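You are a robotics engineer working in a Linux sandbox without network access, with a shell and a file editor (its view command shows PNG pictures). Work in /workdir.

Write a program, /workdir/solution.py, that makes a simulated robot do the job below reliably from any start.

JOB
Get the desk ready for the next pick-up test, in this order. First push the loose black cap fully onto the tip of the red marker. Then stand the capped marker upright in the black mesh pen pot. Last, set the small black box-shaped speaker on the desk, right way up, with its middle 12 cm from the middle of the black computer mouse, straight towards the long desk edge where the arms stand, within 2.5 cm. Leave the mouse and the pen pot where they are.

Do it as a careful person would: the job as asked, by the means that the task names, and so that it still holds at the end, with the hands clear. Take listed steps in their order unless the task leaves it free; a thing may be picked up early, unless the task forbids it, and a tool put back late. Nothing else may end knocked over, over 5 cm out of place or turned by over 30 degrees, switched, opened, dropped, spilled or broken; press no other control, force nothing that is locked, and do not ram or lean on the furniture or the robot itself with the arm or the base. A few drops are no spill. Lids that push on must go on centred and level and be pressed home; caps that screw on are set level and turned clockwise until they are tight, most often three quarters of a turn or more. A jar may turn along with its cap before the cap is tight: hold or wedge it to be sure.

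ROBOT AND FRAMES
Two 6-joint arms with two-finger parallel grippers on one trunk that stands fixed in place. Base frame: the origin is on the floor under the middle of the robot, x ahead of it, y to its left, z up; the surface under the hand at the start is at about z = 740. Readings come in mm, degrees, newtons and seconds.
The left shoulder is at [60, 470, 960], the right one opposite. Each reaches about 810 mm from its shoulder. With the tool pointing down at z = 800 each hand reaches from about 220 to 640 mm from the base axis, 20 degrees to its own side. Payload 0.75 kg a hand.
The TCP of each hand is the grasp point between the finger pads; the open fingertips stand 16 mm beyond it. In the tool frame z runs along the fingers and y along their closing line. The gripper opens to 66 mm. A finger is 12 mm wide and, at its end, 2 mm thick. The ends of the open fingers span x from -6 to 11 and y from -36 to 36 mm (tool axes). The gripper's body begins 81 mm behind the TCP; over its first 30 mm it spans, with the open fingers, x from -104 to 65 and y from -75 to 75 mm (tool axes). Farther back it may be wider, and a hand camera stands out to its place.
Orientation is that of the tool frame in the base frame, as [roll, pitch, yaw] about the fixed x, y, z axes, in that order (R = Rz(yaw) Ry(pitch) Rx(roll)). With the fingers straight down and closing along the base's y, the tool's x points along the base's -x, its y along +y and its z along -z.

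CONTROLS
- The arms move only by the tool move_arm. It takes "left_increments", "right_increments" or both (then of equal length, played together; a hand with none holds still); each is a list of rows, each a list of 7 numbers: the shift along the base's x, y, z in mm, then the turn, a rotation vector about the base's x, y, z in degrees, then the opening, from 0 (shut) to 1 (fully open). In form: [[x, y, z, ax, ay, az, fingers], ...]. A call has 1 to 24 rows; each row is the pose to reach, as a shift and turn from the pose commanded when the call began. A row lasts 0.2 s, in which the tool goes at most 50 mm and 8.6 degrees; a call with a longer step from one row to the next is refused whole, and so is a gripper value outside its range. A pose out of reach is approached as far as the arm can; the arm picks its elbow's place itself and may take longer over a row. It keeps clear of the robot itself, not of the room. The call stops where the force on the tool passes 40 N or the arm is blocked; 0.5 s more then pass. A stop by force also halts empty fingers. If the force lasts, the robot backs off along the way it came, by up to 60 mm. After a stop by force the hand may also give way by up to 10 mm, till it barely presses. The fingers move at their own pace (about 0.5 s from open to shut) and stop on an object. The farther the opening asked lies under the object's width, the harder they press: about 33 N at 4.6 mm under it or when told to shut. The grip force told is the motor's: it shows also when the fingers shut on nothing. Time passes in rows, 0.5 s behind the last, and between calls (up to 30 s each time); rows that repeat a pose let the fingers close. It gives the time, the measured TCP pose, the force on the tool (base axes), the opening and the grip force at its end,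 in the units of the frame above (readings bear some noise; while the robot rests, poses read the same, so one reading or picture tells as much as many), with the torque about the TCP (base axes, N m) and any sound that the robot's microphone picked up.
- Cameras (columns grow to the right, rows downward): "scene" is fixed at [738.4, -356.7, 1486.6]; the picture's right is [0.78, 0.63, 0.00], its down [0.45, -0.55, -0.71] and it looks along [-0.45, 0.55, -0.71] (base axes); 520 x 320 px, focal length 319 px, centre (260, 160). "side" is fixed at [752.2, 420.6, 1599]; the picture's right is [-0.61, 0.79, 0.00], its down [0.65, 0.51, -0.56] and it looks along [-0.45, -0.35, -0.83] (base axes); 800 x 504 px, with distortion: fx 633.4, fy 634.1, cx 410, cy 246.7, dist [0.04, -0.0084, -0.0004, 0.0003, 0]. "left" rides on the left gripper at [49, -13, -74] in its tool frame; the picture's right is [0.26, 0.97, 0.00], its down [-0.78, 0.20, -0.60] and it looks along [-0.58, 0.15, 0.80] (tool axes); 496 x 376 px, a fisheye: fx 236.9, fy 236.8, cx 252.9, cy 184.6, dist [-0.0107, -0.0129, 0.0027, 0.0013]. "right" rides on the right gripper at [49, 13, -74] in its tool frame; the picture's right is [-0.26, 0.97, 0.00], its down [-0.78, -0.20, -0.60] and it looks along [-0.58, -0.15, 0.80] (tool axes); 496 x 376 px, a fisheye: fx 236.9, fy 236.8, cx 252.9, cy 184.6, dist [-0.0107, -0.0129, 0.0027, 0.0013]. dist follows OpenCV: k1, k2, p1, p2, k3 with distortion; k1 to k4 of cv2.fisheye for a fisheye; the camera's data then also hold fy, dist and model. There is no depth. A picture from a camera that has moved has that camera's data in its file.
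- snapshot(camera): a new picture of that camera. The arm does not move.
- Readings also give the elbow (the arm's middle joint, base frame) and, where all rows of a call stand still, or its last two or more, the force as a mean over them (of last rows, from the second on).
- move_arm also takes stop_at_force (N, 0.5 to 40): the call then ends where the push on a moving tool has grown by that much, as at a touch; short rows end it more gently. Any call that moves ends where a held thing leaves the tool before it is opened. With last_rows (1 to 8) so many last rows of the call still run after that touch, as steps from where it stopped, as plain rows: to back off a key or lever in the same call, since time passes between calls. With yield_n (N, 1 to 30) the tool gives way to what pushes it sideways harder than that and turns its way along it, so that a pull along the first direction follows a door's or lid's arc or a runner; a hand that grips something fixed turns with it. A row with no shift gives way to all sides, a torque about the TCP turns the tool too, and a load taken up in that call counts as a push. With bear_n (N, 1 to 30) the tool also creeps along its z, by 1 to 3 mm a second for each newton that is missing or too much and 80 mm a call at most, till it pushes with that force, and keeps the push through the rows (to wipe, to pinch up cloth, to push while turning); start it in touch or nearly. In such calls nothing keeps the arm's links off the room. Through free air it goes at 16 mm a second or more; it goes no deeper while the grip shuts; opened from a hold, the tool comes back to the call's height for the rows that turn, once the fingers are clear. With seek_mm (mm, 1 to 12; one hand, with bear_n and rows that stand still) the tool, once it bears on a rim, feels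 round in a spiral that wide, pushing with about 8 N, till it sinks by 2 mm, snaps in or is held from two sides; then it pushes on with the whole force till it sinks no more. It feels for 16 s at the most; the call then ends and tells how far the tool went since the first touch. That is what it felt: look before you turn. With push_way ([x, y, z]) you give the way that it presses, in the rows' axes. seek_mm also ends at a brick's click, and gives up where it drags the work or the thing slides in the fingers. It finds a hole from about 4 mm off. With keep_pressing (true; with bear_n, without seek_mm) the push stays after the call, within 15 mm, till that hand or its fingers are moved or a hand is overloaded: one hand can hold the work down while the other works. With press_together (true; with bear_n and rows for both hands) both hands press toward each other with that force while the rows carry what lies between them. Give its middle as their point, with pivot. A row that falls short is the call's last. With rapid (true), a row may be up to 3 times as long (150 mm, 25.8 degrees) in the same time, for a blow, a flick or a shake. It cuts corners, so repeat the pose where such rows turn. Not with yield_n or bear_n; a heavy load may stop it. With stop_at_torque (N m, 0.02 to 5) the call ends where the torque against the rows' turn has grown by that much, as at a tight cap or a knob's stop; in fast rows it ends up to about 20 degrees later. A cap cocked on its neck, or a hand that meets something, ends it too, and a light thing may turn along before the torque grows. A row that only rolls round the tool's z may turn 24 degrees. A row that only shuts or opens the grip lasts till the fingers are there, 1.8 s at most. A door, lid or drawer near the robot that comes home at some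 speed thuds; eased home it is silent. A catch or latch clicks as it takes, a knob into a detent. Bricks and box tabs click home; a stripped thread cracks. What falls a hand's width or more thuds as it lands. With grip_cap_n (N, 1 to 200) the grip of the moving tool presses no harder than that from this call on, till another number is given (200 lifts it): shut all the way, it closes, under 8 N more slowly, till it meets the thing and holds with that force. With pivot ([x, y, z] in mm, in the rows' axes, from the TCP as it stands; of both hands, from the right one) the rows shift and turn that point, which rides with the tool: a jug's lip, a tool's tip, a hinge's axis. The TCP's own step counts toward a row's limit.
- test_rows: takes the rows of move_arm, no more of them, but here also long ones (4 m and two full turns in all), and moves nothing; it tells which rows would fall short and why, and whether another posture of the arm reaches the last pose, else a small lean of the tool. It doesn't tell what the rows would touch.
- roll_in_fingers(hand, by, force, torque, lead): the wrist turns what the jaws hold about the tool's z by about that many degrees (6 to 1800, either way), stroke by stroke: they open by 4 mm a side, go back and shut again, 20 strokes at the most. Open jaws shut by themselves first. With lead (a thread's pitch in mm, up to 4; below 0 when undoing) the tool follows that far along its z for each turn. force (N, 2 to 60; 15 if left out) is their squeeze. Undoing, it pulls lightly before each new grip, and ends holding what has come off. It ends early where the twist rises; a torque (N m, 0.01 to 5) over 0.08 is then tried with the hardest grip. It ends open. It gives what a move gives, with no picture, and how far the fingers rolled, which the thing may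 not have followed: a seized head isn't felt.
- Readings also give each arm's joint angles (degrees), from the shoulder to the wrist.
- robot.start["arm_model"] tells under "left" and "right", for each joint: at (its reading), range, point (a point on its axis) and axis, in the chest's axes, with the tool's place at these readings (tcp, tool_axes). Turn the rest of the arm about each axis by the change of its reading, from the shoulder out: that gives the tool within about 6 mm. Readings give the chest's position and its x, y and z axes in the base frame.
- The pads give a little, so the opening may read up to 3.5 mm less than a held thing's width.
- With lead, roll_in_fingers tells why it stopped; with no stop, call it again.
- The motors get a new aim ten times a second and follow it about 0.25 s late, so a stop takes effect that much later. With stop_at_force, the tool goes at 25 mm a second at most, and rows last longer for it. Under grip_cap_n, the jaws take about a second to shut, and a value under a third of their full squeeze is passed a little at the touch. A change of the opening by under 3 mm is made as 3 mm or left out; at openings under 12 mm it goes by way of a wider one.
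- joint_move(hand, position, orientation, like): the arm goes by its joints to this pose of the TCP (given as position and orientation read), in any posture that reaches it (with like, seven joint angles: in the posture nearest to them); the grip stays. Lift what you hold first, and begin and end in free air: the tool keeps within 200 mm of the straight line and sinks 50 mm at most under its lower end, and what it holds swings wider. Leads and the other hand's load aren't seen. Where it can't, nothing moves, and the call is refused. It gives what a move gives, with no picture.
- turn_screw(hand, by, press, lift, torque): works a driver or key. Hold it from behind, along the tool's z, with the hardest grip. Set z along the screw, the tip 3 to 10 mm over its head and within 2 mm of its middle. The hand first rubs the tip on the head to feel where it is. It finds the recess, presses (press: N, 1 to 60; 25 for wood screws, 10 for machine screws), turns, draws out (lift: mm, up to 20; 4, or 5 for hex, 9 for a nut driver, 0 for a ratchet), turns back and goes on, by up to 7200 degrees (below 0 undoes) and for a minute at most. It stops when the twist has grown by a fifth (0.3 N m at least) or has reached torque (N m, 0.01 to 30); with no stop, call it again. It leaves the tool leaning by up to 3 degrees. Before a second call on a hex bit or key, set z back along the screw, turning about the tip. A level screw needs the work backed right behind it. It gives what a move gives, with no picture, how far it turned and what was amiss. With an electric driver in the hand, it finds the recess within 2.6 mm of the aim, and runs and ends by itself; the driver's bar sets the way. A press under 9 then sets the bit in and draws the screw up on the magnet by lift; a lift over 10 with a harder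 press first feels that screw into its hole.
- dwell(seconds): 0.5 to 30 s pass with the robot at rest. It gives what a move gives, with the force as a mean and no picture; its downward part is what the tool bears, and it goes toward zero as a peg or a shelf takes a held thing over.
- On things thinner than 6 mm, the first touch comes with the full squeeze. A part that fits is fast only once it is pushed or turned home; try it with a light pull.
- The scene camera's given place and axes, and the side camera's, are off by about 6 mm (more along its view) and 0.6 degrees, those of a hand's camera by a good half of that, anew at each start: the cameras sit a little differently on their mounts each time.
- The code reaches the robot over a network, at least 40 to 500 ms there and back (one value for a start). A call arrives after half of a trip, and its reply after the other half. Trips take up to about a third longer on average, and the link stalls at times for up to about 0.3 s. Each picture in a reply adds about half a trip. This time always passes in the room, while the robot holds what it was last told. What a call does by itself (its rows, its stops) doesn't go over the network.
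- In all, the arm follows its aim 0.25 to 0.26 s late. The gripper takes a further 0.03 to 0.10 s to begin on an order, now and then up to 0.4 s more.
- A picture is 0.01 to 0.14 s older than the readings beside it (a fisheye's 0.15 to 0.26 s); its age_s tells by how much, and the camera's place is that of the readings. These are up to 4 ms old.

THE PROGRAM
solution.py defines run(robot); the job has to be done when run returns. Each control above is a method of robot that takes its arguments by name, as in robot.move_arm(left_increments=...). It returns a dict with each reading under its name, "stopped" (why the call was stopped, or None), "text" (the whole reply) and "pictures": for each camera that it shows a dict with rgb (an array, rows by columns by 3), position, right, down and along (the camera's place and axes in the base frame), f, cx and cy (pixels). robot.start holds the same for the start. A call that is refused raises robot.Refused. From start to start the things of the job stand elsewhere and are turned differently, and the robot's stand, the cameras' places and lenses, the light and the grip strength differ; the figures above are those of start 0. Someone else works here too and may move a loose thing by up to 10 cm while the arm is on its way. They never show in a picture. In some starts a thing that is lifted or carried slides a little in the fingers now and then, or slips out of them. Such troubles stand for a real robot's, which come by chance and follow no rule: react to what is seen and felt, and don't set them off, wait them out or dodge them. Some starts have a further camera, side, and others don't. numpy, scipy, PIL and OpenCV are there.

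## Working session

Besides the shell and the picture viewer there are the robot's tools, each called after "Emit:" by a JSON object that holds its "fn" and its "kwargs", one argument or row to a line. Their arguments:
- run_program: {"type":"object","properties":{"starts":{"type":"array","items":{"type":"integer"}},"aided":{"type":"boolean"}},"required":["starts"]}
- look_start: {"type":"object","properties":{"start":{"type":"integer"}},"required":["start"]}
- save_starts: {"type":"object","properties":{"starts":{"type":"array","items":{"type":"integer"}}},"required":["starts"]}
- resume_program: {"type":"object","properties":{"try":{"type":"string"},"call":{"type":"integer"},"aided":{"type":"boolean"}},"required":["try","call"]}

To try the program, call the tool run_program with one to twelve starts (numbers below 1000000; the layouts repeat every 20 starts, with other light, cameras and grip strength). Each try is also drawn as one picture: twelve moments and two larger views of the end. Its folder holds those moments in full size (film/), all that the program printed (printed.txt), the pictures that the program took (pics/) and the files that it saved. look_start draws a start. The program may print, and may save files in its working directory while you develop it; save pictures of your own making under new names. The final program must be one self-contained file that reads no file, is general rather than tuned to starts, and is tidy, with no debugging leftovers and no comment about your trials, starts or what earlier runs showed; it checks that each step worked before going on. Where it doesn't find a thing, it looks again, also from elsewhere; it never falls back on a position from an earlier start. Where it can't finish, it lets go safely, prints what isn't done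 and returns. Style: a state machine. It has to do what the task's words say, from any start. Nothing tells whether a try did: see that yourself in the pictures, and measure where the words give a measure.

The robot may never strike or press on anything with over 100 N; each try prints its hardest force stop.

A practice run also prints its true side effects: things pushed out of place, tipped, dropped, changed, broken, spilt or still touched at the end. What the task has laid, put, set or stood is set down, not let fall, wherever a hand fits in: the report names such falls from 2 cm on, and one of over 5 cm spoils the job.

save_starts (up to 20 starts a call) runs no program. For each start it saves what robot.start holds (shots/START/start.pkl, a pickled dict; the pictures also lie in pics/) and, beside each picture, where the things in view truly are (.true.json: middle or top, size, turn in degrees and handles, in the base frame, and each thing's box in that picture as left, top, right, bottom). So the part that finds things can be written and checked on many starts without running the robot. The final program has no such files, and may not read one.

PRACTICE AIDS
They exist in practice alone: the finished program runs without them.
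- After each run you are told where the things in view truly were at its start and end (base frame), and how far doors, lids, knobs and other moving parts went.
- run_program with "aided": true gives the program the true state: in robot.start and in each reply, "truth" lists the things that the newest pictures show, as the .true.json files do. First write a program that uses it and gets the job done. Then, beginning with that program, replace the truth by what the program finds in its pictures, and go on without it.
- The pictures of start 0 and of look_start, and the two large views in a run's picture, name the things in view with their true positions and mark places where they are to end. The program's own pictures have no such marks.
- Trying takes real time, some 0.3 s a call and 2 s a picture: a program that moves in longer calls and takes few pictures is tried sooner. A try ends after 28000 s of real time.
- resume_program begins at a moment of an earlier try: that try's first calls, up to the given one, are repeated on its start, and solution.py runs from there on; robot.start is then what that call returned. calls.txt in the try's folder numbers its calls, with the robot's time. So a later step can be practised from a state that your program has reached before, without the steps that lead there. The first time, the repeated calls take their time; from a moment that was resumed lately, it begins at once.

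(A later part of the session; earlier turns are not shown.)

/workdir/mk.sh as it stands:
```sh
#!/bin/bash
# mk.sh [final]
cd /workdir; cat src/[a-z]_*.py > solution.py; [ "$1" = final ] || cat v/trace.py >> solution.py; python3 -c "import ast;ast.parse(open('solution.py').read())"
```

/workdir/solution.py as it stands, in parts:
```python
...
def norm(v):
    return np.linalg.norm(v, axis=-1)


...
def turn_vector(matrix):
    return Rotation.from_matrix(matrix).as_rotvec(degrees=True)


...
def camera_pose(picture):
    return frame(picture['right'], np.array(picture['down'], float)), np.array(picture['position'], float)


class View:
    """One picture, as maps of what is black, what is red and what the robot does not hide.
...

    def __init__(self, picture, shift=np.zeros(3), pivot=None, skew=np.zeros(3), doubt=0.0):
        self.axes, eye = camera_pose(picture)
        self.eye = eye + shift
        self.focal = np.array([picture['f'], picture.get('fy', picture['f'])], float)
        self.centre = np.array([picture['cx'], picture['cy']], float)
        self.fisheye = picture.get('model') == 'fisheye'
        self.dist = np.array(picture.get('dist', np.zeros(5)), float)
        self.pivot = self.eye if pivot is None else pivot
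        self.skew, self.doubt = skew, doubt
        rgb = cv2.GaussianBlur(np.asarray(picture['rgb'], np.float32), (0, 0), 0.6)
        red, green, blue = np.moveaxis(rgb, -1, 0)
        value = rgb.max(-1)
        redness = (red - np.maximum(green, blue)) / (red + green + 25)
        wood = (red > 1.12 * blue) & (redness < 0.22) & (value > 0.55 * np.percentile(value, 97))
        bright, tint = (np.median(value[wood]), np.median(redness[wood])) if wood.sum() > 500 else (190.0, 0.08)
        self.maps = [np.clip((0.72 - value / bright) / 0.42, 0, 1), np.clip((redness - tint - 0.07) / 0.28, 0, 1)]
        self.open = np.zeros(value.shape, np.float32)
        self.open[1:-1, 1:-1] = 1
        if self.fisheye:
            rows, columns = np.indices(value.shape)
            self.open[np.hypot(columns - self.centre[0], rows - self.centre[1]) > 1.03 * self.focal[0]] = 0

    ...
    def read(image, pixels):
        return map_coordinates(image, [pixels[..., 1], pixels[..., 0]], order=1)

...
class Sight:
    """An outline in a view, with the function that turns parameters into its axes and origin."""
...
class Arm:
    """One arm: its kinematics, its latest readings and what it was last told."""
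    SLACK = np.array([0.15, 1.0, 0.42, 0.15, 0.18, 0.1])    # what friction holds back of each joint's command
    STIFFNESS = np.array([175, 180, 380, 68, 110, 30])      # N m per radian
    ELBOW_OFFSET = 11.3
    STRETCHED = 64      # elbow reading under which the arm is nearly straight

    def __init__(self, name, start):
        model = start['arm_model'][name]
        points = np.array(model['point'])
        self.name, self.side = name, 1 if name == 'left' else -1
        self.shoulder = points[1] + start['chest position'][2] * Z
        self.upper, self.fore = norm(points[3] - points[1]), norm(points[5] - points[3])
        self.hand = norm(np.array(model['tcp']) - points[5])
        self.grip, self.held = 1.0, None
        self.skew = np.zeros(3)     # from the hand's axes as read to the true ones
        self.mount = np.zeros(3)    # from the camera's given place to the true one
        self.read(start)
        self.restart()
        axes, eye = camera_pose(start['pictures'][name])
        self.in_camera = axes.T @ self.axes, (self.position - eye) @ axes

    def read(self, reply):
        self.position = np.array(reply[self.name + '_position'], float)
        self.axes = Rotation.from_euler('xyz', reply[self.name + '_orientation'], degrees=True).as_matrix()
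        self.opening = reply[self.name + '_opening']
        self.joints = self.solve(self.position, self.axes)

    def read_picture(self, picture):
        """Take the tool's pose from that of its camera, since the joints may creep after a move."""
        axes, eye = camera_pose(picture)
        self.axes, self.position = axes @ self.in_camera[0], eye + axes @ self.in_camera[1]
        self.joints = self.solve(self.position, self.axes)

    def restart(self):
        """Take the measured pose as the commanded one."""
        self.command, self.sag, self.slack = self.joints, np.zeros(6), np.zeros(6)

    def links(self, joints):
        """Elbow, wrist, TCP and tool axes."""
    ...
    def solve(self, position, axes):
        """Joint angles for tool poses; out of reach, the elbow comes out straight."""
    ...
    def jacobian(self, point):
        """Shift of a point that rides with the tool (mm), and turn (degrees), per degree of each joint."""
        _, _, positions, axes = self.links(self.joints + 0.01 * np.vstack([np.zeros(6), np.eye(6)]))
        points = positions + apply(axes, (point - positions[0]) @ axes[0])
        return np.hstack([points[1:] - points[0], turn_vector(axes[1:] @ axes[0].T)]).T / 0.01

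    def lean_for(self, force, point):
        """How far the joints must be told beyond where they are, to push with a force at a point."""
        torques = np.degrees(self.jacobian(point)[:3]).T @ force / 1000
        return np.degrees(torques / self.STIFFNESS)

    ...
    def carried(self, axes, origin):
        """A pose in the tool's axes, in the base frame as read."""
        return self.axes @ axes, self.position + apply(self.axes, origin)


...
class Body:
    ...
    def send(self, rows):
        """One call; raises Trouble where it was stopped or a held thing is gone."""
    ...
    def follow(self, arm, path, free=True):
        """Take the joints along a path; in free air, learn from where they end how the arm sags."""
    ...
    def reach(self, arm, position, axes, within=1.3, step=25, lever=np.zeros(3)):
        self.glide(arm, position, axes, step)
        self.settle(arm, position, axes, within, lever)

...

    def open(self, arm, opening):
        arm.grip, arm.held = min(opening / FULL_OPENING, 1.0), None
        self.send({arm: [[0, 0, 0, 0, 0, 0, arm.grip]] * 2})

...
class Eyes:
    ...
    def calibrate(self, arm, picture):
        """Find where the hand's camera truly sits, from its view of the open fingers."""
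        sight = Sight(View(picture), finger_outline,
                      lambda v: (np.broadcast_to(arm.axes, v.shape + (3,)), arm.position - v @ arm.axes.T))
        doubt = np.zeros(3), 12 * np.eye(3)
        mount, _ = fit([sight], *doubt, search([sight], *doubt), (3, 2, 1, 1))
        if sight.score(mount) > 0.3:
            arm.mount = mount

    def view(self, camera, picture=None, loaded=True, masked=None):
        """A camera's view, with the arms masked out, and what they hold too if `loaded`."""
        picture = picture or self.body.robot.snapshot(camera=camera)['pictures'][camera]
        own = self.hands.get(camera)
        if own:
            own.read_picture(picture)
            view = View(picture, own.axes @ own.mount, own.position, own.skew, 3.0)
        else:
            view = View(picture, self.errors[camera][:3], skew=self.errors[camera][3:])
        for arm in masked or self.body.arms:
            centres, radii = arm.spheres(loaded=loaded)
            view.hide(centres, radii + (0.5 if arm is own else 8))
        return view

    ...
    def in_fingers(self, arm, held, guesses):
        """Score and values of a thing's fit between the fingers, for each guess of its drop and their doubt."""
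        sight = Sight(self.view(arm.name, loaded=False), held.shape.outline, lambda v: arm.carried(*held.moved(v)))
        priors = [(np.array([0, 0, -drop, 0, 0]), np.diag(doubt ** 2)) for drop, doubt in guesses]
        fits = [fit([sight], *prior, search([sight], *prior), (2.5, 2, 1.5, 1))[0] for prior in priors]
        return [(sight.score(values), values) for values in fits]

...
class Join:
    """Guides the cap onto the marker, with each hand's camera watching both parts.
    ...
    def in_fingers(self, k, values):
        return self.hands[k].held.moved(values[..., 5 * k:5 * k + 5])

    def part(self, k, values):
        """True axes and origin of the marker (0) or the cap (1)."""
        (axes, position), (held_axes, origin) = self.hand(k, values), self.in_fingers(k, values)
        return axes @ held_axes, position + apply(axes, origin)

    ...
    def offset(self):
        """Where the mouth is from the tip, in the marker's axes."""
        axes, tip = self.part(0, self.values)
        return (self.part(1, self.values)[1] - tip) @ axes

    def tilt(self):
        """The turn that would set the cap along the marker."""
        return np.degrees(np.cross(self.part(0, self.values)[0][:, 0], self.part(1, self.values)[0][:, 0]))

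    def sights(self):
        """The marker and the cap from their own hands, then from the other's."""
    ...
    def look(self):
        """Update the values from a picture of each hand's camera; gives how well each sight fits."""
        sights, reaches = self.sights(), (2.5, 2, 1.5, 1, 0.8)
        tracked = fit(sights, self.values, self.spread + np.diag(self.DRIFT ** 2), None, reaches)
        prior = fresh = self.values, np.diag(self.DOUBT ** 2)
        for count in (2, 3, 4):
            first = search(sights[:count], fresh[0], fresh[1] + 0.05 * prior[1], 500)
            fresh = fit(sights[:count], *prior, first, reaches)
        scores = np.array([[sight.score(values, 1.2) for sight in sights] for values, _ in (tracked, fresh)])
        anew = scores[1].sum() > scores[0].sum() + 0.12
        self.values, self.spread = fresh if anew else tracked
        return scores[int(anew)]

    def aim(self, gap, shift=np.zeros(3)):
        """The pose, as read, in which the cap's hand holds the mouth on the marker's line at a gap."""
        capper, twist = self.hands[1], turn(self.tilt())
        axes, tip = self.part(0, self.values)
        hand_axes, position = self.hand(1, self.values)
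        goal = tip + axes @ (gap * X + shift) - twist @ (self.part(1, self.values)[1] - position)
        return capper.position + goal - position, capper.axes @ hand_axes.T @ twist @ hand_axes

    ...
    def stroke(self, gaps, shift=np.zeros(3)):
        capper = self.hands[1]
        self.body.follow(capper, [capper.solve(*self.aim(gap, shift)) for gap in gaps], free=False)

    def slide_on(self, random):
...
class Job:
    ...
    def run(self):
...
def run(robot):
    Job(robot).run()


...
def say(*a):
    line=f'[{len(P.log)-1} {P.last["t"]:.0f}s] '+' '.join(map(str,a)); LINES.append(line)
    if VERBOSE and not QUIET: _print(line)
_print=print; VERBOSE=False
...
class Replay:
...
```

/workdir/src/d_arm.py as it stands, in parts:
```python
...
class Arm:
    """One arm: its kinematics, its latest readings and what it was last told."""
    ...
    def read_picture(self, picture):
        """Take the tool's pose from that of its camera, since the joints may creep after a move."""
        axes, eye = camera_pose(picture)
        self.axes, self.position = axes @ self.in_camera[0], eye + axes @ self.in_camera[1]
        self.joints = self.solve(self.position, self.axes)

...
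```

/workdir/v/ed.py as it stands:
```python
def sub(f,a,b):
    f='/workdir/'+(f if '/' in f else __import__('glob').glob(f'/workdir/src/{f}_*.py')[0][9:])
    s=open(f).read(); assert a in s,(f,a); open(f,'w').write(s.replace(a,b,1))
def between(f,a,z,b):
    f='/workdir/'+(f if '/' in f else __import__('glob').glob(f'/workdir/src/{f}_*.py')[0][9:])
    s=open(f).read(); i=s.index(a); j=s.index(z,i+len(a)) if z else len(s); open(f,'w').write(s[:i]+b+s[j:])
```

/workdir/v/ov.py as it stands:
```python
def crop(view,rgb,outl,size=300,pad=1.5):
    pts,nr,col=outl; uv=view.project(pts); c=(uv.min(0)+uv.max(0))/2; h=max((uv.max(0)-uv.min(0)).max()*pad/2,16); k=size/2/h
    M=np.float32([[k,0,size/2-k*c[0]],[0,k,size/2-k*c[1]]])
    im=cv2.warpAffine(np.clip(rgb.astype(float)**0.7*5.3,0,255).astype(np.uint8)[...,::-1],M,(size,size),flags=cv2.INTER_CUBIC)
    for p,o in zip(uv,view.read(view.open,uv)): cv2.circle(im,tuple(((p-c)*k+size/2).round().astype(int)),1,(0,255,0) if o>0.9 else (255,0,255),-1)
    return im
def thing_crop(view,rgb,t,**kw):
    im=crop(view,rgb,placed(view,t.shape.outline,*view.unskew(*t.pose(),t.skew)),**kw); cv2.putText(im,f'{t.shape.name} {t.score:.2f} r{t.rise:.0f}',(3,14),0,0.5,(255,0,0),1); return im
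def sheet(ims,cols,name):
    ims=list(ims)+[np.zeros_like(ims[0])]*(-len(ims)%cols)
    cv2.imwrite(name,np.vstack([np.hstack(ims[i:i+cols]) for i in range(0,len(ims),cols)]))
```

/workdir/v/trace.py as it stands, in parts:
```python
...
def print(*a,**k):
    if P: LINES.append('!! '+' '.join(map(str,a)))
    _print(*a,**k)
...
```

```bash
cd /workdir; grep "red_in" runs/027_start10/trace.txt | head -6 | tr '\n' ' '; echo; grep "stroke\|look\|!!" runs/027_start10/trace.txt | sed -n '1,48p' | sed -E 's/^\[([0-9]+) [0-9]+s\] +/\1 /; s/ dp .*//; s/stroke //' | cut -c1-80
```

```text
[556 983s]    red_in True [618 1098s]    red_in True [671 1182s]    red_in True [726 1267s]    red_in True [779 1351s]    red_in True [832 1435s]    red_in True 
77 look 0.74 0.80 0.46 0.00 off [ 19.3   4.4 -15. ] t1.0 true d 14
80 look 0.75 0.85 0.51 0.00 off [19.8 -2.8 -2.3] t1.8 true d 17
84 look 0.76 0.75 0.60 0.06 off [ 8.3 -3.3 -2.1] t1.2 true d 8
88 look 0.76 0.73 0.60 0.00 off [ 9.6 -1.3 -0.9] t0.5 true d 9
91 look 0.75 0.75 0.55 0.23 off [ 2.1  0.4 -0.6] t0.4 true d 1
98 look 0.67 0.80 0.48 0.41 off [-8.1 -2.2 -1.7] t1.3 true d -9
102 look 0.65 0.76 0.47 0.44 off [-9.   0.2 -1.5] t0.5 true d -10
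103 -19 [-13.3  -4.4   1.2] [0.4, 2.8, 6.3]
104 -19 [-13.7  -2.8  -0.9] [0.1, 4.2, 2.9]
105 -19 [-13.5  -3.1  -0.8] [11.5, -3.9, 5.3]
106 -19 [-13.6  -3.1  -1.8] [5.1, 1.5, 3.7]
107 -19 [-14.   -1.   -1.3] [8.7, -2.2, 5.2]
108 -19 [-13.8  -0.1  -1. ] [3.5, 0.6, 3.6]
109 -19 [-13.7   0.8   0. ] [4.6, 1.4, 4.6]
110 -8 [-8.1  0.1 -0.4] [-4.4, 2.7, -7.1]
112 look 0.66 0.79 0.45 0.39 off [-8.6  2.3 -1.9] t1.0 true d -9
113 -19 [-14.3  -3.8  -0.7] [-1.2, 4.2, 4.6]
114 -19 [-14.4  -2.   -0.8] [2.9, 1.7, 5.3]
115 -19 [-14.6  -2.8  -1.9] [-2.6, 5.8, 2.4]
116 -19 [-14.5  -1.   -1.3] [4.3, 1.7, 5.4]
117 -19 [-14.5  -2.   -0.7] [6.1, -0.5, 5.8]
118 -19 [-14.8  -2.3  -1.6] [-7.6, 9.4, 0.2]
119 -19 [-14.7  -1.4  -0.9] [6.8, -0.9, 5.5]
120 -8 [-8.2  0.3 -0.1] [-5.6, 3.8, -5.8]
122 look 0.67 0.77 0.44 0.41 off [-8.4  2.9 -1.4] t0.5 true d -9
123 -19 [-14.7  -5.1   0.6] [9.1, -3.0, 6.2]
124 -19 [-14.7  -4.3  -1.6] [14.0, -5.6, 4.9]
125 -19 [-14.8  -3.3  -1.7] [3.2, 2.5, 4.2]
126 -19 [-14.6  -2.8  -2. ] [12.4, -5.4, 4.7]
127 -19 [-14.9  -0.9  -1.2] [-12.3, 12.5, 0.0]
128 -19 [-15.   -0.2  -0.9] [8.7, -3.2, 4.7]
129 -19 [-15.1  -0.2  -1.2] [4.4, -0.2, 3.3]
130 -8 [-7.2  1.   1. ] [-5.9, 2.0, -6.8]
132 look 0.69 0.75 0.46 0.28 off [-7.2  3.7 -0.3] t0.6 true d -6
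133 -19 [-14.8  -2.9  -0. ] [5.2, -1.3, 6.1]
134 -19 [-14.9  -4.2  -1.6] [6.6, -1.7, 3.4]
135 -19 [-15.1  -3.1  -1.7] [4.4, 0.8, 5.0]
136 -19 [-15.2  -1.9  -1.9] [11.5, -3.3, 5.1]
137 -19 [-15.3   0.7   0.1] [3.3, 0.9, 5.3]
138 -19 [-15.7  -0.2  -1.1] [-0.7, 3.4, 4.3]
139 -19 [-15.4  -0.7  -1.6] [5.5, -1.7, 4.2]
140 -8 [-6.2  1.9  0.7] [-0.5, -0.5, -5.8]
142 look 0.70 0.76 0.45 0.26 off [-6.3  3.9 -0.7] t0.2 true d -5
!! cap_marker: the cap catches on the marker
178 look 0.76 0.79 0.60 0.17 off [  9.7   7.  -16.7] t3.3 true d 10
182 look 0.77 0.82 0.57 0.00 off [20.8  0.7 -2.2] t1.8 true d 20
187 look 0.77 0.86 0.61 0.00 off [10.6 -0.9 -1.9] t0.8 true d 11
194 look 0.68 0.85 0.45 0.33 off [ -5.8  -0.1 -12.4] t0.8 true d -6
```

```bash
cd /workdir; grep -l seek_mm dev/* v/*.py 2>/dev/null; cat v/replay.py; cat > v/fine.py <<'E'
import sys
exec(open('/workdir/solution.py').read())
def probe(s,random):
    axes,tip=s.part(0,s.values); J=[]
    for arm,sg in zip(s.hands,(-1,1)):
        j=arm.jacobian(tip); J.append(sg*np.vstack([axes.T@j[:3],(axes.T@j[3:])[1:]]))
    J=np.hstack(J); out=f'{name} '
    for used in ([0,3,4,5,6,9,10,11],[6,9,10,11]):
        W=np.array([1,1,1,.25,.25]); A=J[:,used]*W[:,None]; e=np.array([-12,0,0,0,0])
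        q=np.linalg.solve(A.T@A+0.02*np.eye(len(used)),A.T@(e*W)); out+=f' q{q} r{J[:,used]@q-e}'
    q=np.linalg.lstsq(J[:,6:],e,rcond=None)[0]
    _print(out,'full',q); raise End
Join.slide_on=probe
for name in sys.argv[1:]:
    try: run(Replay(name))
    except End: pass
E
for r in 027_start10 027_start11 027_start12 027_start13 027_start14; do python3 v/fine.py $r | tail -1 & done; wait
```

```text
dev/e7.py
dev/x2.py
dev/x3.py
import sys,glob,pickle
for f in sorted(glob.glob('/workdir/src/[a-z]_*.py'))+['/workdir/v/trace.py','/workdir/v/ov.py']: exec(compile(open(f).read(),f,'exec'))
def replay(name,upto=10**9):
    global R
    globals()['VERBOSE']=True; R=Replay(name,upto)
    try: run(R)
    except End: pass
    return R
027_start10  q[ 0.2  1.  -0.2  0.1 -0.9  0.3 -0.1 -0.1] r[ 0.   0.   0.  -0.  -0.1] q[-1.7  1.8 -1.3 -1.6] r[ 0.   0.1  0.  -1.   1. ] full [-1.3  0.2  0.4  0.  -1.2 -0.7]
027_start11  q[ 0.2  1.2  0.4  0.  -1.2  0.1 -0.3 -0.1] r[ 0.   0.   0.  -0.1 -0.1] q[-1.9  1.6 -1.5 -1.7] r[ 0.   0.1  0.  -1.1  0.9] full [-1.4  0.1  0.6 -0.3 -1.4 -0.6]
027_start13  q[ 0.1  0.9  0.3 -0.  -1.   0.1 -0.3 -0.1] r[ 0.   0.   0.  -0.1 -0. ] q[-1.4  1.1 -0.8 -1.1] r[ 0.   0.   0.  -0.8  0.6] full [-1.2  0.   0.5  0.1 -1.  -0.9]
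027_start12  q[ 0.   0.9  0.5 -0.1 -1.1  0.2 -0.3 -0.1] r[ 0.   0.   0.  -0.1 -0. ] q[-1.5  1.3 -0.6 -1.2] r[ 0.   0.   0.  -1.1  0.7] full [-1.2 -0.1  0.8  0.2 -0.9 -1.1]
027_start14  q[-0.6 -0.1 -0.5  0.1 -0.9 -0.  -0.3  0.1] r[ 0.   0.   0.   0.  -0.1] q[-1.6  1.1  0.2 -1.2] r[ 0.  -0.   0.  -0.7 -2.1] full [-1.2 -1.2  2.2 -0.4 -1.5 -0. ]
```

```bash
cd /workdir; cp -r src src_027; python3 - <<'E'
exec(open('v/ed.py').read())
sub('d',"    ELBOW_OFFSET = 11.3\n","    LIGHT = [0, 3, 4, 5]    # the joints of least friction\n    ELBOW_OFFSET = 11.3\n")
sub('d',"    def lean_for(self, force, point):",'''    def solve_lightly(self, position, axes, lever):
        """Joint angles that take a point of the tool where it is in a near pose, by the light joints alone."""
        weights, joints = np.repeat([1, 0.25], 3), self.joints.copy()
        slopes = self.jacobian(self.position + self.axes @ lever)[:, self.LIGHT] * weights[:, None]
        for _ in range(3):
            _, _, now, now_axes = self.links(joints)
            error = np.append(position - now + (axes - now_axes) @ lever, turn_vector(axes @ now_axes.T))
            joints[self.LIGHT] += np.linalg.lstsq(slopes, error * weights, rcond=0.003)[0]
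        return joints

    def lean_for(self, force, point):''')
sub('g','''        capper = self.hands[1]
        self.body.follow(capper, [capper.solve(*self.aim(gap, shift)) for gap in gaps], free=False)
''','''        """Move the cap along the marker's line, with shoulder and elbow at rest, which would stick and jerk."""
        capper, mouth = self.hands[1], self.in_fingers(1, self.values)[1]
        capper.slack[1:3] *= 0.3
        self.body.follow(capper, [capper.solve_lightly(*self.aim(gap, shift), mouth) for gap in gaps], free=False)
''')
E
cat > dev/x10.py <<'E'
def slide(s,random):
    out=[]
    for n in range(10):
        shift=np.zeros(3); rec=[]
        for k in range(10):
            r=np.array([0,*random.normal(0,0.4*(k>0),2)])
            s.stroke((-7,-7,-7,-9,-11,-13,-15,-17,-19),shift+r); o=s.offset(); rec.append(f'{o[1]-r[1]:.1f},{o[2]-r[2]:.1f}')
            if o[0]<-16.5:
                s.stroke((-21,-24,-27),shift)
                if s.offset()[0]<-21: break
            shift[1:]-=0.3*(s.offset()-r)[1:]
        else: k=99
        s.stroke((-24,-20,-16,-12,-8,-8) if k<99 else (-12,-8,-8)); s.look()
        out.append(f'{k+1}: '+' '.join(rec[:4])+f' | look {s.offset()} t{norm(s.tilt()):.1f}')
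    _print('\n'.join(out)); raise Exception('done')
Join.slide_on=slide
RESUME=('027_start10',102)
E
./mk.sh; cat dev/x10.py >> solution.py; sed -n '100,104p' runs/027_start10/calls.txt | cut -c1-100
```

```text
100 180.6 s move_arm
101 180.9 s snapshot
102 181.4 s snapshot
103 184.8 s move_arm
104 187.6 s move_arm
```

Emit:
{"fn": "resume_program", "kwargs": {
  "try": "027_start10",
  "call": 102,
  "aided": true
}}

```text
start 10: the program ran to its end; ended at 772 s after 276 calls; force stops 0; side effects: red marker is still touched; red marker/cap is still touched; picture: runs/028_start10/film.png
truly, at the start (base frame, mm): red marker middle [413.0, -50.0, 746.0], turned -90.0 degrees; pen pot middle [330.0, 43.0, 789.0], turned -43.0 degrees; small speaker middle [571.0, 5.0, 750.0], turned -35.0 degrees; desk top [595.0, -400.0, 740.0], turned -90.0 degrees; computer mouse middle [429.0, -190.0, 760.0], turned -89.0 degrees; menu mouse button middle [459.0, -202.0, 762.0], turned to -0.0 degrees (shut 0.0, open 2.0); scroll wheel middle [460.0, -189.0, 761.0], turned to -0.0 degrees (shut 0.0, open 360.0); main mouse button middle [455.0, -177.0, 763.0], turned to -0.0 degrees (shut 0.0, open 2.0); red marker cap middle [500.0, -70.0, 765.0], turned -90.0 degrees; small usb plug middle [592.0, -412.0, 772.0], turned -2.0 degrees; mouse mat middle [520.0, 270.0, 742.0], turned -87.0 degrees; round power plug middle [645.0, -434.0, 774.0], turned -2.0 degrees; usb cable middle [665.0, -285.0, 747.0]; board power socket middle [645.0, -450.0, 774.0], slid to 0.0 (shut 0.0, open 0.0); green circuit board middle [626.0, -493.0, 769.0], turned -92.0 degrees; second board lead middle [629.0, -574.0, 812.0]
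truly, at the end (base frame, mm): red marker middle [172.0, 69.0, 938.0], turned -77.0 degrees; pen pot middle [330.0, 43.0, 789.0], turned -43.0 degrees; small speaker middle [571.0, 5.0, 750.0], turned -35.0 degrees; desk top [595.0, -400.0, 740.0], turned -90.0 degrees; computer mouse middle [429.0, -190.0, 760.0], turned -89.0 degrees; red marker cap middle [254.0, 88.0, 952.0], turned -72.0 degrees; mouse mat middle [520.0, 270.0, 742.0], turned -87.0 degrees; main mouse button middle [455.0, -177.0, 763.0], turned to -0.0 degrees (shut 0.0, open 2.0); scroll wheel middle [460.0, -189.0, 761.0], turned to -0.0 degrees (shut 0.0, open 360.0); menu mouse button middle [459.0, -202.0, 762.0], turned to -0.0 degrees (shut 0.0, open 2.0)
truly, parts that move: menu mouse button turns from 0 (shut) to 2 (open) degrees: -0 at the start, -0 to -0 on the way, -0 at the end; scroll wheel turns from 0 (shut) to 360 (open) degrees: -0 at the start, -0 to -0 on the way, -0 at the end; main mouse button turns from 0 (shut) to 2 (open) degrees: -0 at the start, -0 to -0 on the way, -0 at the end; board power socket slides from 0 (shut) to 0 (open) mm: 0 at the start, 0 to 0 on the way, 0 at the end; back arrow key slides from 0 (shut) to 2 (open) mm: -0 at the start, -0 to -0 on the way, -0 at the end; down arrow key slides from 0 (shut) to 2 (open) mm: -0 at the start, -0 to -0 on the way, -0 at the end; second alt key slides from 0 (shut) to 2 (open) mm: -0 at the start, -0 to -0 on the way, -0 at the end; second ctrl key slides from 0 (shut) to 2 (open) mm: -0 at the start, -0 to -0 on the way, -0 at the end
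cap_marker: row 1 steps farther than a row can; nothing moved
recover: row 1 steps farther than a row can; nothing moved
9: -1.5,-0.1 1.3,-0.6 0.8,-0.6 1.6,-0.4 | look [-12.8   3.5  -1.4] t2.1
100: -2.1,-1.1 1.5,-0.6 1.7,-1.0 1.5,-0.5 | look [-16.3   2.5  -1.9] t2.2
100: -2.2,-0.6 1.9,-0.3 1.5,-0.2 1.5,-0.4 | look [-11.9   2.9  -2.5] t2.1
6: -1.7,-1.6 1.1,0.2 1.6,-0.3 1.0,-0.1 | look [-13.7   1.9  -1.8] t3.0
9: -1.6,-0.6 0.9,-0.4 1.1,-0.4 1.5,-0.3 | look [-12.8   2.8  -2.6] t3.4
100: -1.2,-1.6 0.8,-0.7 1.4,-0.8 0.7,0.1 | look [-12.5   3.3  -2.4] t4.2
6: -0.1,-1.3 1.1,-0.9 0.7,-0.6 0.9,-0.1 | look [-11.2   1.8  -1.6] t5.1
2: -1.0,-0.9 0.6,-0.9 | look [-12.4   3.   -1.7] t5.2
1: -1.4,-1.2 | look [-11.8   2.7  -2.3] t5.3
1: -1.5,0.1 | look [-10.    2.2  -2.1] t5.7
done
```

```bash
cd /workdir; head -12 runs/028_start10/trace.txt | cut -c1-120 >/dev/null; grep -n -B4 -A12 "row 1" runs/028_start10/trace.txt | cut -c1-140 | head -30; grep "stroke" runs/028_start10/trace.txt | sed -n '1,16p' | cut -c1-100
```

```text
88-[166 358s]    stroke -19 [-7.8 23.3 32.7] [-11.4, 22.9, -6.3]
89-[167 362s]    stroke -19 [-9.6 20.1 29.8] [-7.2, 5.1, -1.9]
90-[168 366s]    stroke -19 [  5.1  98.4 115.1] [-6.5, 24.9, -6.9]
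91-[169 371s]    stroke -19 [-35.5  57.7  30.8] [-0.4, 0.6, 2.6]
92:!! cap_marker: row 1 steps farther than a row can; nothing moved
93-[169 371s] == recover
94:!! recover: row 1 steps farther than a row can; nothing moved
95-[169 371s] == recover
96-[169 371s] == survey
97-[173 371s]    seen mou 0.60 e11 | pot 0.69 e11 | spe 1.30 e9
98-[180 392s]    seen mou 0.57 e7 | pot 1.38 e6 | spe 1.08 e5
99-[185 402s]    seen mou 0.87 e1 | pot 1.12 e1 | spe 1.05 e1
100-[185 402s] == cap_marker
101-[186 402s]    in_fingers [(0.62, array([-0.1,  0. ,  0. , -0.5,  0. ])), (0.64, array([-0.4,  0. , -0.1, -1.9,  0.2]))]
102-[187 402s]    in_fingers [(0.74, array([-0.4, -0.2, -0.4, -2.8, -0.2])), (0.75, array([-0.8,  0. , -1.5, -5.4, -0.6]))]
103-[192 413s]    seen mou 0.85 e8 | pot 0.70 e8 | spe 1.05 e7
104-[199 431s]    seen mou 0.84 e9 | pot 0.73 e8 | spe 1.06 e7
105-[204 440s]    look 0.75 0.47 0.46 0.00 off [ 15.   -0.1 -15.8] t2.3 true d 20 dp [-3.2  2.2 -9.1] sk [ 0.4 -1.  -0.4  0.4 -1.4 -0.4]
106-[207 442s]    look 0.77 0.53 0.52 0.00 off [25.5  1.2 -3.2] t0.6 true d 28 dp [-2.2  2.7 -7.7] sk [ 0.4 -1.2 -0.7  0.3 -2.4 -0.5]
[103 214s]    stroke -19 [-13.4  -4.9   0.1] [2.3, 2.5, 1.6]
[104 217s]    stroke -19 [-17.4  -1.5   0.7] [-5.0, 5.5, -0.9]
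[105 219s]    stroke -27 [-21.9  -1.1   1.3] [-3.4, 6.0, -0.8]
[106 221s]    stroke -8 [-8.4 -0.9 -0.3] [1.6, -2.7, -0.5]
[109 225s]    stroke -19 [-13.8  -3.8   0.8] [-7.8, 7.7, -2.2]
[110 228s]    stroke -19 [-13.8  -0.6   0.1] [-10.3, 9.3, -2.2]
[111 231s]    stroke -19 [-14.   -0.2   0.3] [4.1, -0.5, 1.3]
[112 234s]    stroke -19 [-14.    0.    0.5] [-1.3, 3.9, 0.3]
[113 236s]    stroke -19 [-14.4  -0.4   1.6] [2.1, 1.4, 0.9]
[114 239s]    stroke -19 [-14.5   0.3   0.1] [-10.2, 9.7, -2.5]
[115 242s]    stroke -19 [-14.5  -0.2   0.3] [0.9, 2.8, 0.5]
[116 245s]    stroke -19 [-14.2   0.4  -0.3] [-12.1, 12.1, -3.9]
[117 248s]    stroke -19 [-14.2   0.6   0.4] [3.0, 1.2, -0.4]
[118 251s]    stroke -19 [-14.5  -0.3  -0.6] [-4.1, 7.3, -0.5]
[119 252s]    stroke -8 [-8.5 -0.1  0.1] [0.7, -1.3, -0.9]
[122 256s]    stroke -19 [-14.5  -2.7   0.7] [-5.3, 6.5, -1.3]
```

```bash
cd /workdir; grep "stroke\|look" runs/028_start10/trace.txt | sed -n '17,72p' | sed -E 's/^\[([0-9]+) [0-9]+s\] +/\1 /; s/ dp .*//; s/stroke //; s/\] \[.*/]/' | cut -c1-70 | tr -s ' ' | tr '\n' ';'; echo; cat v/q.py | head -20; python3 v/q.py 028_start10 108 114
```

```text
113 -19 [-14.4 -0.4 1.6];114 -19 [-14.5 0.3 0.1];115 -19 [-14.5 -0.2 0.3];116 -19 [-14.2 0.4 -0.3];117 -19 [-14.2 0.6 0.4];118 -19 [-14.5 -0.3 -0.6];119 -8 [-8.5 -0.1 0.1];121 look 0.66 0.77 0.42 0.38 off [-8.7 1.8 -1.8] t0.3 true d -8;122 -19 [-14.5 -2.7 0.7];123 -19 [-14.7 -0.9 0. ];124 -19 [-14.7 -0.4 0.1];125 -19 [-14.8 0.2 0.3];126 -19 [-14.7 -0.6 -0.6];127 -19 [-14.6 -0.5 -0.6];128 -19 [-15. 0.6 1.1];129 -19 [-15.2 0.3 1.6];130 -19 [-14.8 -1. -1.8];131 -19 [-15.3 -0.2 -0.3];132 -8 [-9.1 -0.4 -0. ];134 look 0.67 0.77 0.43 0.41 off [-9.1 2. -1.6] t2.8 true d -8;135 -19 [-17.6 -2.8 1.7];136 -27 [-22.4 -1.8 1.3];137 -8 [-7.8 0.2 0.2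];139 look 0.67 0.77 0.46 0.27 off [-7.9 3. -1.9] t3.0 true d -7;140 -19 [-14.7 -1.5 -0.3];141 -19 [-15. 0. 0.2];142 -19 [-14.9 -0.1 -0.4];143 -19 [-14.9 -0. -0.9];144 -19 [-15.3 1. 1.8];145 -19 [-15.3 0.4 -0.5];146 -19 [-15.4 0.3 -0.4];147 -19 [-14. 0.9 0.9];148 -19 [-15.2 0.3 0.1];149 -19 [-15.4 0.1 -0.9];150 -8 [-7.2 -0.2 -1.5];152 look 0.69 0.76 0.47 0.34 off [-6.4 1.5 -2.8] t11.3 true d -6;153 -19 [-15.5 -1.2 2. ];154 -19 [-14. -0.6 -0.1];155 -19 [-12.7 -0. 0.8];156 -19 [-12.8 -0.8 -0.9];157 -19 [-10.2 0.5 1.5];158 -19 [-10.5 0.3 -0.1];159 -19 [-10.8 0.3 -0. ];160 -19 [-9.9 0.1 -0.5];161 -19 [-8.8 0.9 0. ];162 -19 [-14.7 5.9 1.9];163 -8 [-5.1 4.8 0.8];165 look 0.68 0.69 0.43 0.19 off [-5.1 6.3 -0.1] t27.4 true d -3;166 -19 [-7.8 23.3 32.7];167 -19 [-9.6 20.1 29.8];168 -19 [ 5.1 98.4 115.1];169 -19 [-35.5 57.7 30.8];204 look 0.75 0.47 0.46 0.00 off [ 15. -0.1 -15.8] t2.3 true d 20;207 look 0.77 0.53 0.52 0.00 off [25.5 1.2 -3.2] t0.6 true d 28;211 look 0.77 0.45 0.62 0.00 off [10.2 -0.9 -0.7] t0.8 true d 13;215 look 0.77 0.43 0.56 0.03 off [ 0.8 -1.4 -0.5] t0.2 true d 4;
# q.py RUN FROM TO : joints, lag and force per call
exec(open('v/replay.py').read())
name,a,b=sys.argv[1],int(sys.argv[2]),int(sys.argv[3])
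_say=say
def say(*x):
    if a<=len(P.log)-1<=b: _say(*x)
_send=Body.send
def send(s,rows,**o):
    cmd={arm:arm.command.copy() for arm in rows}; q0={arm:arm.joints for arm in rows}
    try: _send(s,rows,**o)
    finally:
        if a<=len(P.log)-1<=b:
            for arm in rows: _say(arm.name[0],len(rows[arm]),'q',arm.joints,'dq',np.array2string(arm.joints-q0[arm],precision=2),'lag',np.array2string(cmd[arm]-arm.joints,precision=2),'F',P.last[arm.name+'_wrist_force'])
Body.send=send
replay(name,b)
DIVERGED at 2
```

```bash
cd /workdir; cat > v/creep.py <<'E'
import sys
for f in sorted(__import__('glob').glob('/workdir/src/[a-z]_*.py')): exec(open(f).read())
import pickle
np.set_printoptions(precision=2,suppress=True,linewidth=200)
log=pickle.load(open(f'runs/{sys.argv[1]}/log.pkl','rb')); a,b=int(sys.argv[2]),int(sys.argv[3])
arms=[Arm(n,log[0][2]) for n in('left','right')]
for i in range(a-1,b+1):
    n,k,r=log[i]
    for arm in arms:
        p,q=arm.position,arm.joints
        if n=='move_arm': arm.read(r)
        elif arm.name in r['pictures']: arm.read_picture(r['pictures'][arm.name])
        else: continue
        if i>=a: print(i,n[:4],arm.name[0],'*' if arm.name+'_increments' in k else ' ','dp',arm.position-p,'dq',arm.joints-q,r.get(arm.name+'_wrist_force',''))
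print(arms[0].joints,arms[1].joints)
E
python3 v/creep.py 028_start10 117 123; grep "look" runs/028_start10/trace.txt | sed -n '7,11p' | cut -c1-160
```

```text
117 move l * dp [ 0.6 -0.6  0.8] dq [-0.15 -0.   -0.29  0.61 -0.1  -0.99] [3.0, 1.2, -0.4]
117 move r   dp [ 0.6 -0.3  0. ] dq [-0.07  0.04 -0.06  0.02  0.02 -0.11] [1.5, 1.6, -1.1]
118 move l * dp [-0.2  0.  -1.2] dq [-0.19  0.08 -0.21  0.92  0.03 -1.06] [-4.1, 7.3, -0.5]
118 move r   dp [ 0.1 -0.2 -0.1] dq [-0.   -0.02 -0.01 -0.12 -0.02  0.14] [0.4, 0.8, -1.9]
119 move l * dp [3.8 4.5 2.1] dq [ 0.85 -0.12  0.15 -1.14  0.42  1.  ] [0.7, -1.3, -0.9]
119 move r   dp [0.  0.2 0.3] dq [ 0.   -0.01  0.01  0.1  -0.    0.03] [0.5, -0.5, -1.6]
120 snap r   dp [ 2.83 -1.15 -0.43] dq [-0.3   0.46 -0.69 -0.02  0.45 -0.02] 
121 snap l   dp [0.06 0.53 0.33] dq [ 0.06 -0.04  0.01 -0.02  0.12 -0.  ] 
122 move l * dp [-1.66 -6.73 -2.53] dq [-1.31  0.07 -0.18  2.26 -1.79 -2.52] [-5.3, 6.5, -1.3]
122 move r   dp [-1.63 -0.05  0.23] dq [ 0.14 -0.48  0.71 -0.07 -0.48  0.01] [0.8, 0.2, -1.4]
123 move l * dp [-1.7  0.8  0.7] dq [ 0.16  0.06 -0.23 -0.33  1.01  0.16] [3.6, 1.5, -0.1]
123 move r   dp [-0.5  0.3  0.1] dq [ 0.06 -0.   -0.01 -0.02  0.04 -0.01] [1.5, 0.9, -1.2]
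[-37.26  36.54  68.09 -41.29  55.21 -54.1 ] [ 31.42  41.32  73.27  60.67  74.59 131.22]
[102 181s]    look 0.65 0.76 0.47 0.44 off [-9.   0.2 -1.5] t0.5 true d -10 dp [-6.2 -2.8 -8.8] sk [ 0.6  0.4 -1.6  1.4 -1.6 -1.6]
[108 221s]    look 0.66 0.70 0.44 0.41 off [-9.3  1.4 -2.2] t1.6 true d -9 dp [-6.4 -3.2 -8.7] sk [ 0.3  0.5 -1.4  1.6 -1.7 -1.7]
[121 252s]    look 0.66 0.77 0.42 0.38 off [-8.7  1.8 -1.8] t0.3 true d -8 dp [-6.1 -3.4 -9. ] sk [ 0.1  0.4 -1.3  1.8 -1.8 -1.8]
[134 284s]    look 0.67 0.77 0.43 0.41 off [-9.1  2.  -1.6] t2.8 true d -8 dp [-5.4 -3.7 -9. ] sk [-0.1  0.4 -1.1  2.  -2.1 -1.7]
[139 291s]    look 0.67 0.77 0.46 0.27 off [-7.9  3.  -1.9] t3.0 true d -7 dp [-5.6 -3.6 -8.8] sk [-0.3  0.5 -1.1  2.2 -2.  -1.9]
```

```bash
cd /workdir; cat > v/creep2.py <<'E'
import sys
for f in sorted(__import__('glob').glob('/workdir/src/[a-z]_*.py')): exec(open(f).read())
import pickle
np.set_printoptions(precision=1,suppress=True,linewidth=200)
log=pickle.load(open(f'runs/{sys.argv[1]}/log.pkl','rb')); a,b=int(sys.argv[2]),int(sys.argv[3])
arms=[Arm(n,log[0][2]) for n in('left','right')]
for arm in arms:
    out=[]
    for i in range(1,b+1):
        n,k,r=log[i]
        if n=='move_arm': arm.read(r); p,A=arm.position,arm.axes; moved=arm.name+'_increments' in k
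        elif arm.name in r['pictures'] and i>=a:
            arm.read_picture(r['pictures'][arm.name]); out.append(f"{i}{'*'*moved}{(arm.position-p)@A}")
    print(arm.name,' '.join(out).replace('  ',' ').replace('[ ','['))
print({k:v for k,v in log[0][2]['pictures']['right'].items() if k!='rgb'})
E
python3 v/creep2.py 028_start10 2 140
```

```text
left 5*[0.4 0.1 0. ] 11[0.1 -0.5 -0.2] 16[0.1 -0.4 -0.2] 28[0. -0.6 -0.2] 33[0.1 -0.7 -0.2] 38*[-1. -0.5 -0.1] 43*[-0.2 -0.6 -0.1] 53*[-0.2 -0.6 -0.1] 57*[0.2 -0.6 -0.1] 63*[-0.1 0.5 -0.3] 70[-0.1 0.4 -0.6] 77*[-0.3 0.1 -0.2] 80*[0.2 0.5 -0.2] 84*[0.1 0.3 -0.2] 88*[-0.1 0.5 -0.5] 91*[-0.1 0.3 -0.1] 98*[0.2 0.4 0.1] 102*[-0.2 0.7 0.1] 108*[-0.2 0.4 -0.2] 121*[-0.1 0.1 -0.6] 134*[-0.1 0.5 -0.4] 139*[-0.2 0.4 -0.5]
right 6[-0. 0. 0.] 12*[2.  0.8 -0.1] 17*[2.1 0.8 -0. ] 29*[2.4 0.6 -1.1] 34*[1.4 0.2 0.3] 39[1.4 -0.  0.2] 44[1.3 -0.1 0.3] 54[1.3 -0.1 -0.2] 58[1.3 -0.1 -0.2] 64[1.1 -0.1 0.2] 71*[0.4 2.9 -0.9] 76[1.2 2.2 -1.7] 79[1.2 2.6 -1.7] 83[1.2 2.5 -1.6] 87[0.9 2.4 -1.6] 90[0.9 2.3 -1.7] 97[0.9 2.2 -1.7] 101[0.7 2.3 -1.6] 107[0.8 2.4 -1.5] 120[0.9 2.4 -1.8] 133[0.8 2.7 -1.6] 138[0.9 2.2 -1.4]
{'position': array([ 357.2, -274.3, 1131. ]), 'right': array([ 0.3,  1. , -0. ]), 'down': array([ 0.8, -0.2,  0.6]), 'along': array([ 0.6, -0.2, -0.8]), 'f': 236.9, 'cx': 252.9, 'cy': 184.6, 'fy': 236.8, 'dist': array([-0., -0.,  0.,  0.]), 'model': 'fisheye', 'age_s': 0.169}
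```

```bash
cd /workdir; python3 - <<'E'
exec(open('v/ed.py').read())
between('d',"    def read_picture(self, picture):","    def restart(self):","")
sub('d',"""        self.mount = np.zeros(3)    # from the camera's given place to the true one
""","")
sub('d',"""        self.in_camera = axes.T @ self.axes, (self.position - eye) @ axes
""","""        self.camera = self.axes.T @ axes, (eye - self.position) @ self.axes     # in the tool's axes
""")
sub('c',"""    def __init__(self, picture, shift=np.zeros(3), pivot=None, skew=np.zeros(3), doubt=0.0):
        self.axes, eye = camera_pose(picture)
        self.eye = eye + shift
""","""    def __init__(self, picture, axes, eye, pivot=None, skew=np.zeros(3), doubt=0.0):
        self.axes, self.eye = axes, eye
""")
sub('e',"sight = Sight(View(picture), finger_outline,","sight = Sight(View(picture, *arm.carried(*arm.camera)), finger_outline,")
sub('e',"            arm.mount = mount\n","            arm.camera = arm.camera[0], arm.camera[1] + mount\n")
sub('e',"""            own.read_picture(picture)
            view = View(picture, own.axes @ own.mount, own.position, own.skew, 3.0)
        else:
            view = View(picture, self.errors[camera][:3], skew=self.errors[camera][3:])
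""","""            view = View(picture, *own.carried(*own.camera), own.position, own.skew, 3.0)
        else:
            axes, eye = camera_pose(picture)
            view = View(picture, axes, eye + self.errors[camera][:3], skew=self.errors[camera][3:])
""")
sub('d',"    def open(self, arm, opening):",'''    def rest(self):
        """Let the joints stop creeping, and read them anew."""
        self.send({arm: [[0, 0, 0, 0, 0, 0, arm.grip]] for arm in self.arms})

    def open(self, arm, opening):''')
sub('g',"        sights, reaches = self.sights(),","        self.body.rest()\n        sights, reaches = self.sights(),")
E
cat > dev/x10.py <<'E'
LIGHTLY=False
def stroke(s,gaps,shift=np.zeros(3)):
    capper,mouth=s.hands[1],s.in_fingers(1,s.values)[1]
    if LIGHTLY: capper.slack[1:3]*=0.3
    s.body.follow(capper,[capper.solve_lightly(*s.aim(g,shift),mouth) if LIGHTLY else capper.solve(*s.aim(g,shift)) for g in gaps],free=False)
    say('   stroke',gaps[-1],s.offset())
def slide(s,random):
    global LIGHTLY
    out=[]
    for n in range(14):
        shift=np.zeros(3); rec=[]; LIGHTLY=n%2
        for k in range(8):
            r=np.array([0,*random.normal(0,0.4*(k>0),2)])
            s.stroke((-7,-7,-7,-9,-11,-13,-15,-17,-19),shift+r); o=s.offset(); rec.append(f'{o[1]:.1f},{o[2]:.1f}')
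            if o[0]<-16.5:
                s.stroke((-21,-24,-27),shift)
                if s.offset()[0]<-21: break
            shift[1:]-=0.3*(s.offset()-r)[1:]
        else: k=99
        LIGHTLY=0; s.stroke((-24,-20,-16,-12,-8,-8) if k<99 else (-12,-8,-8)); s.body.reach(s.hands[1],*s.aim(-8),within=1.2,step=8,lever=s.in_fingers(1,s.values)[1]); o=s.offset(); s.look()
        out.append(f'{"FL"[n%2]}{k+1}: '+' '.join(rec[-4:])+f' | {s.offset()-o}')
    _print('\n'.join(out)); raise Exception('done')
Join.slide_on=slide; Join.stroke=stroke
E
./mk.sh; cat dev/x10.py >> solution.py
```

```text
(no output)
```

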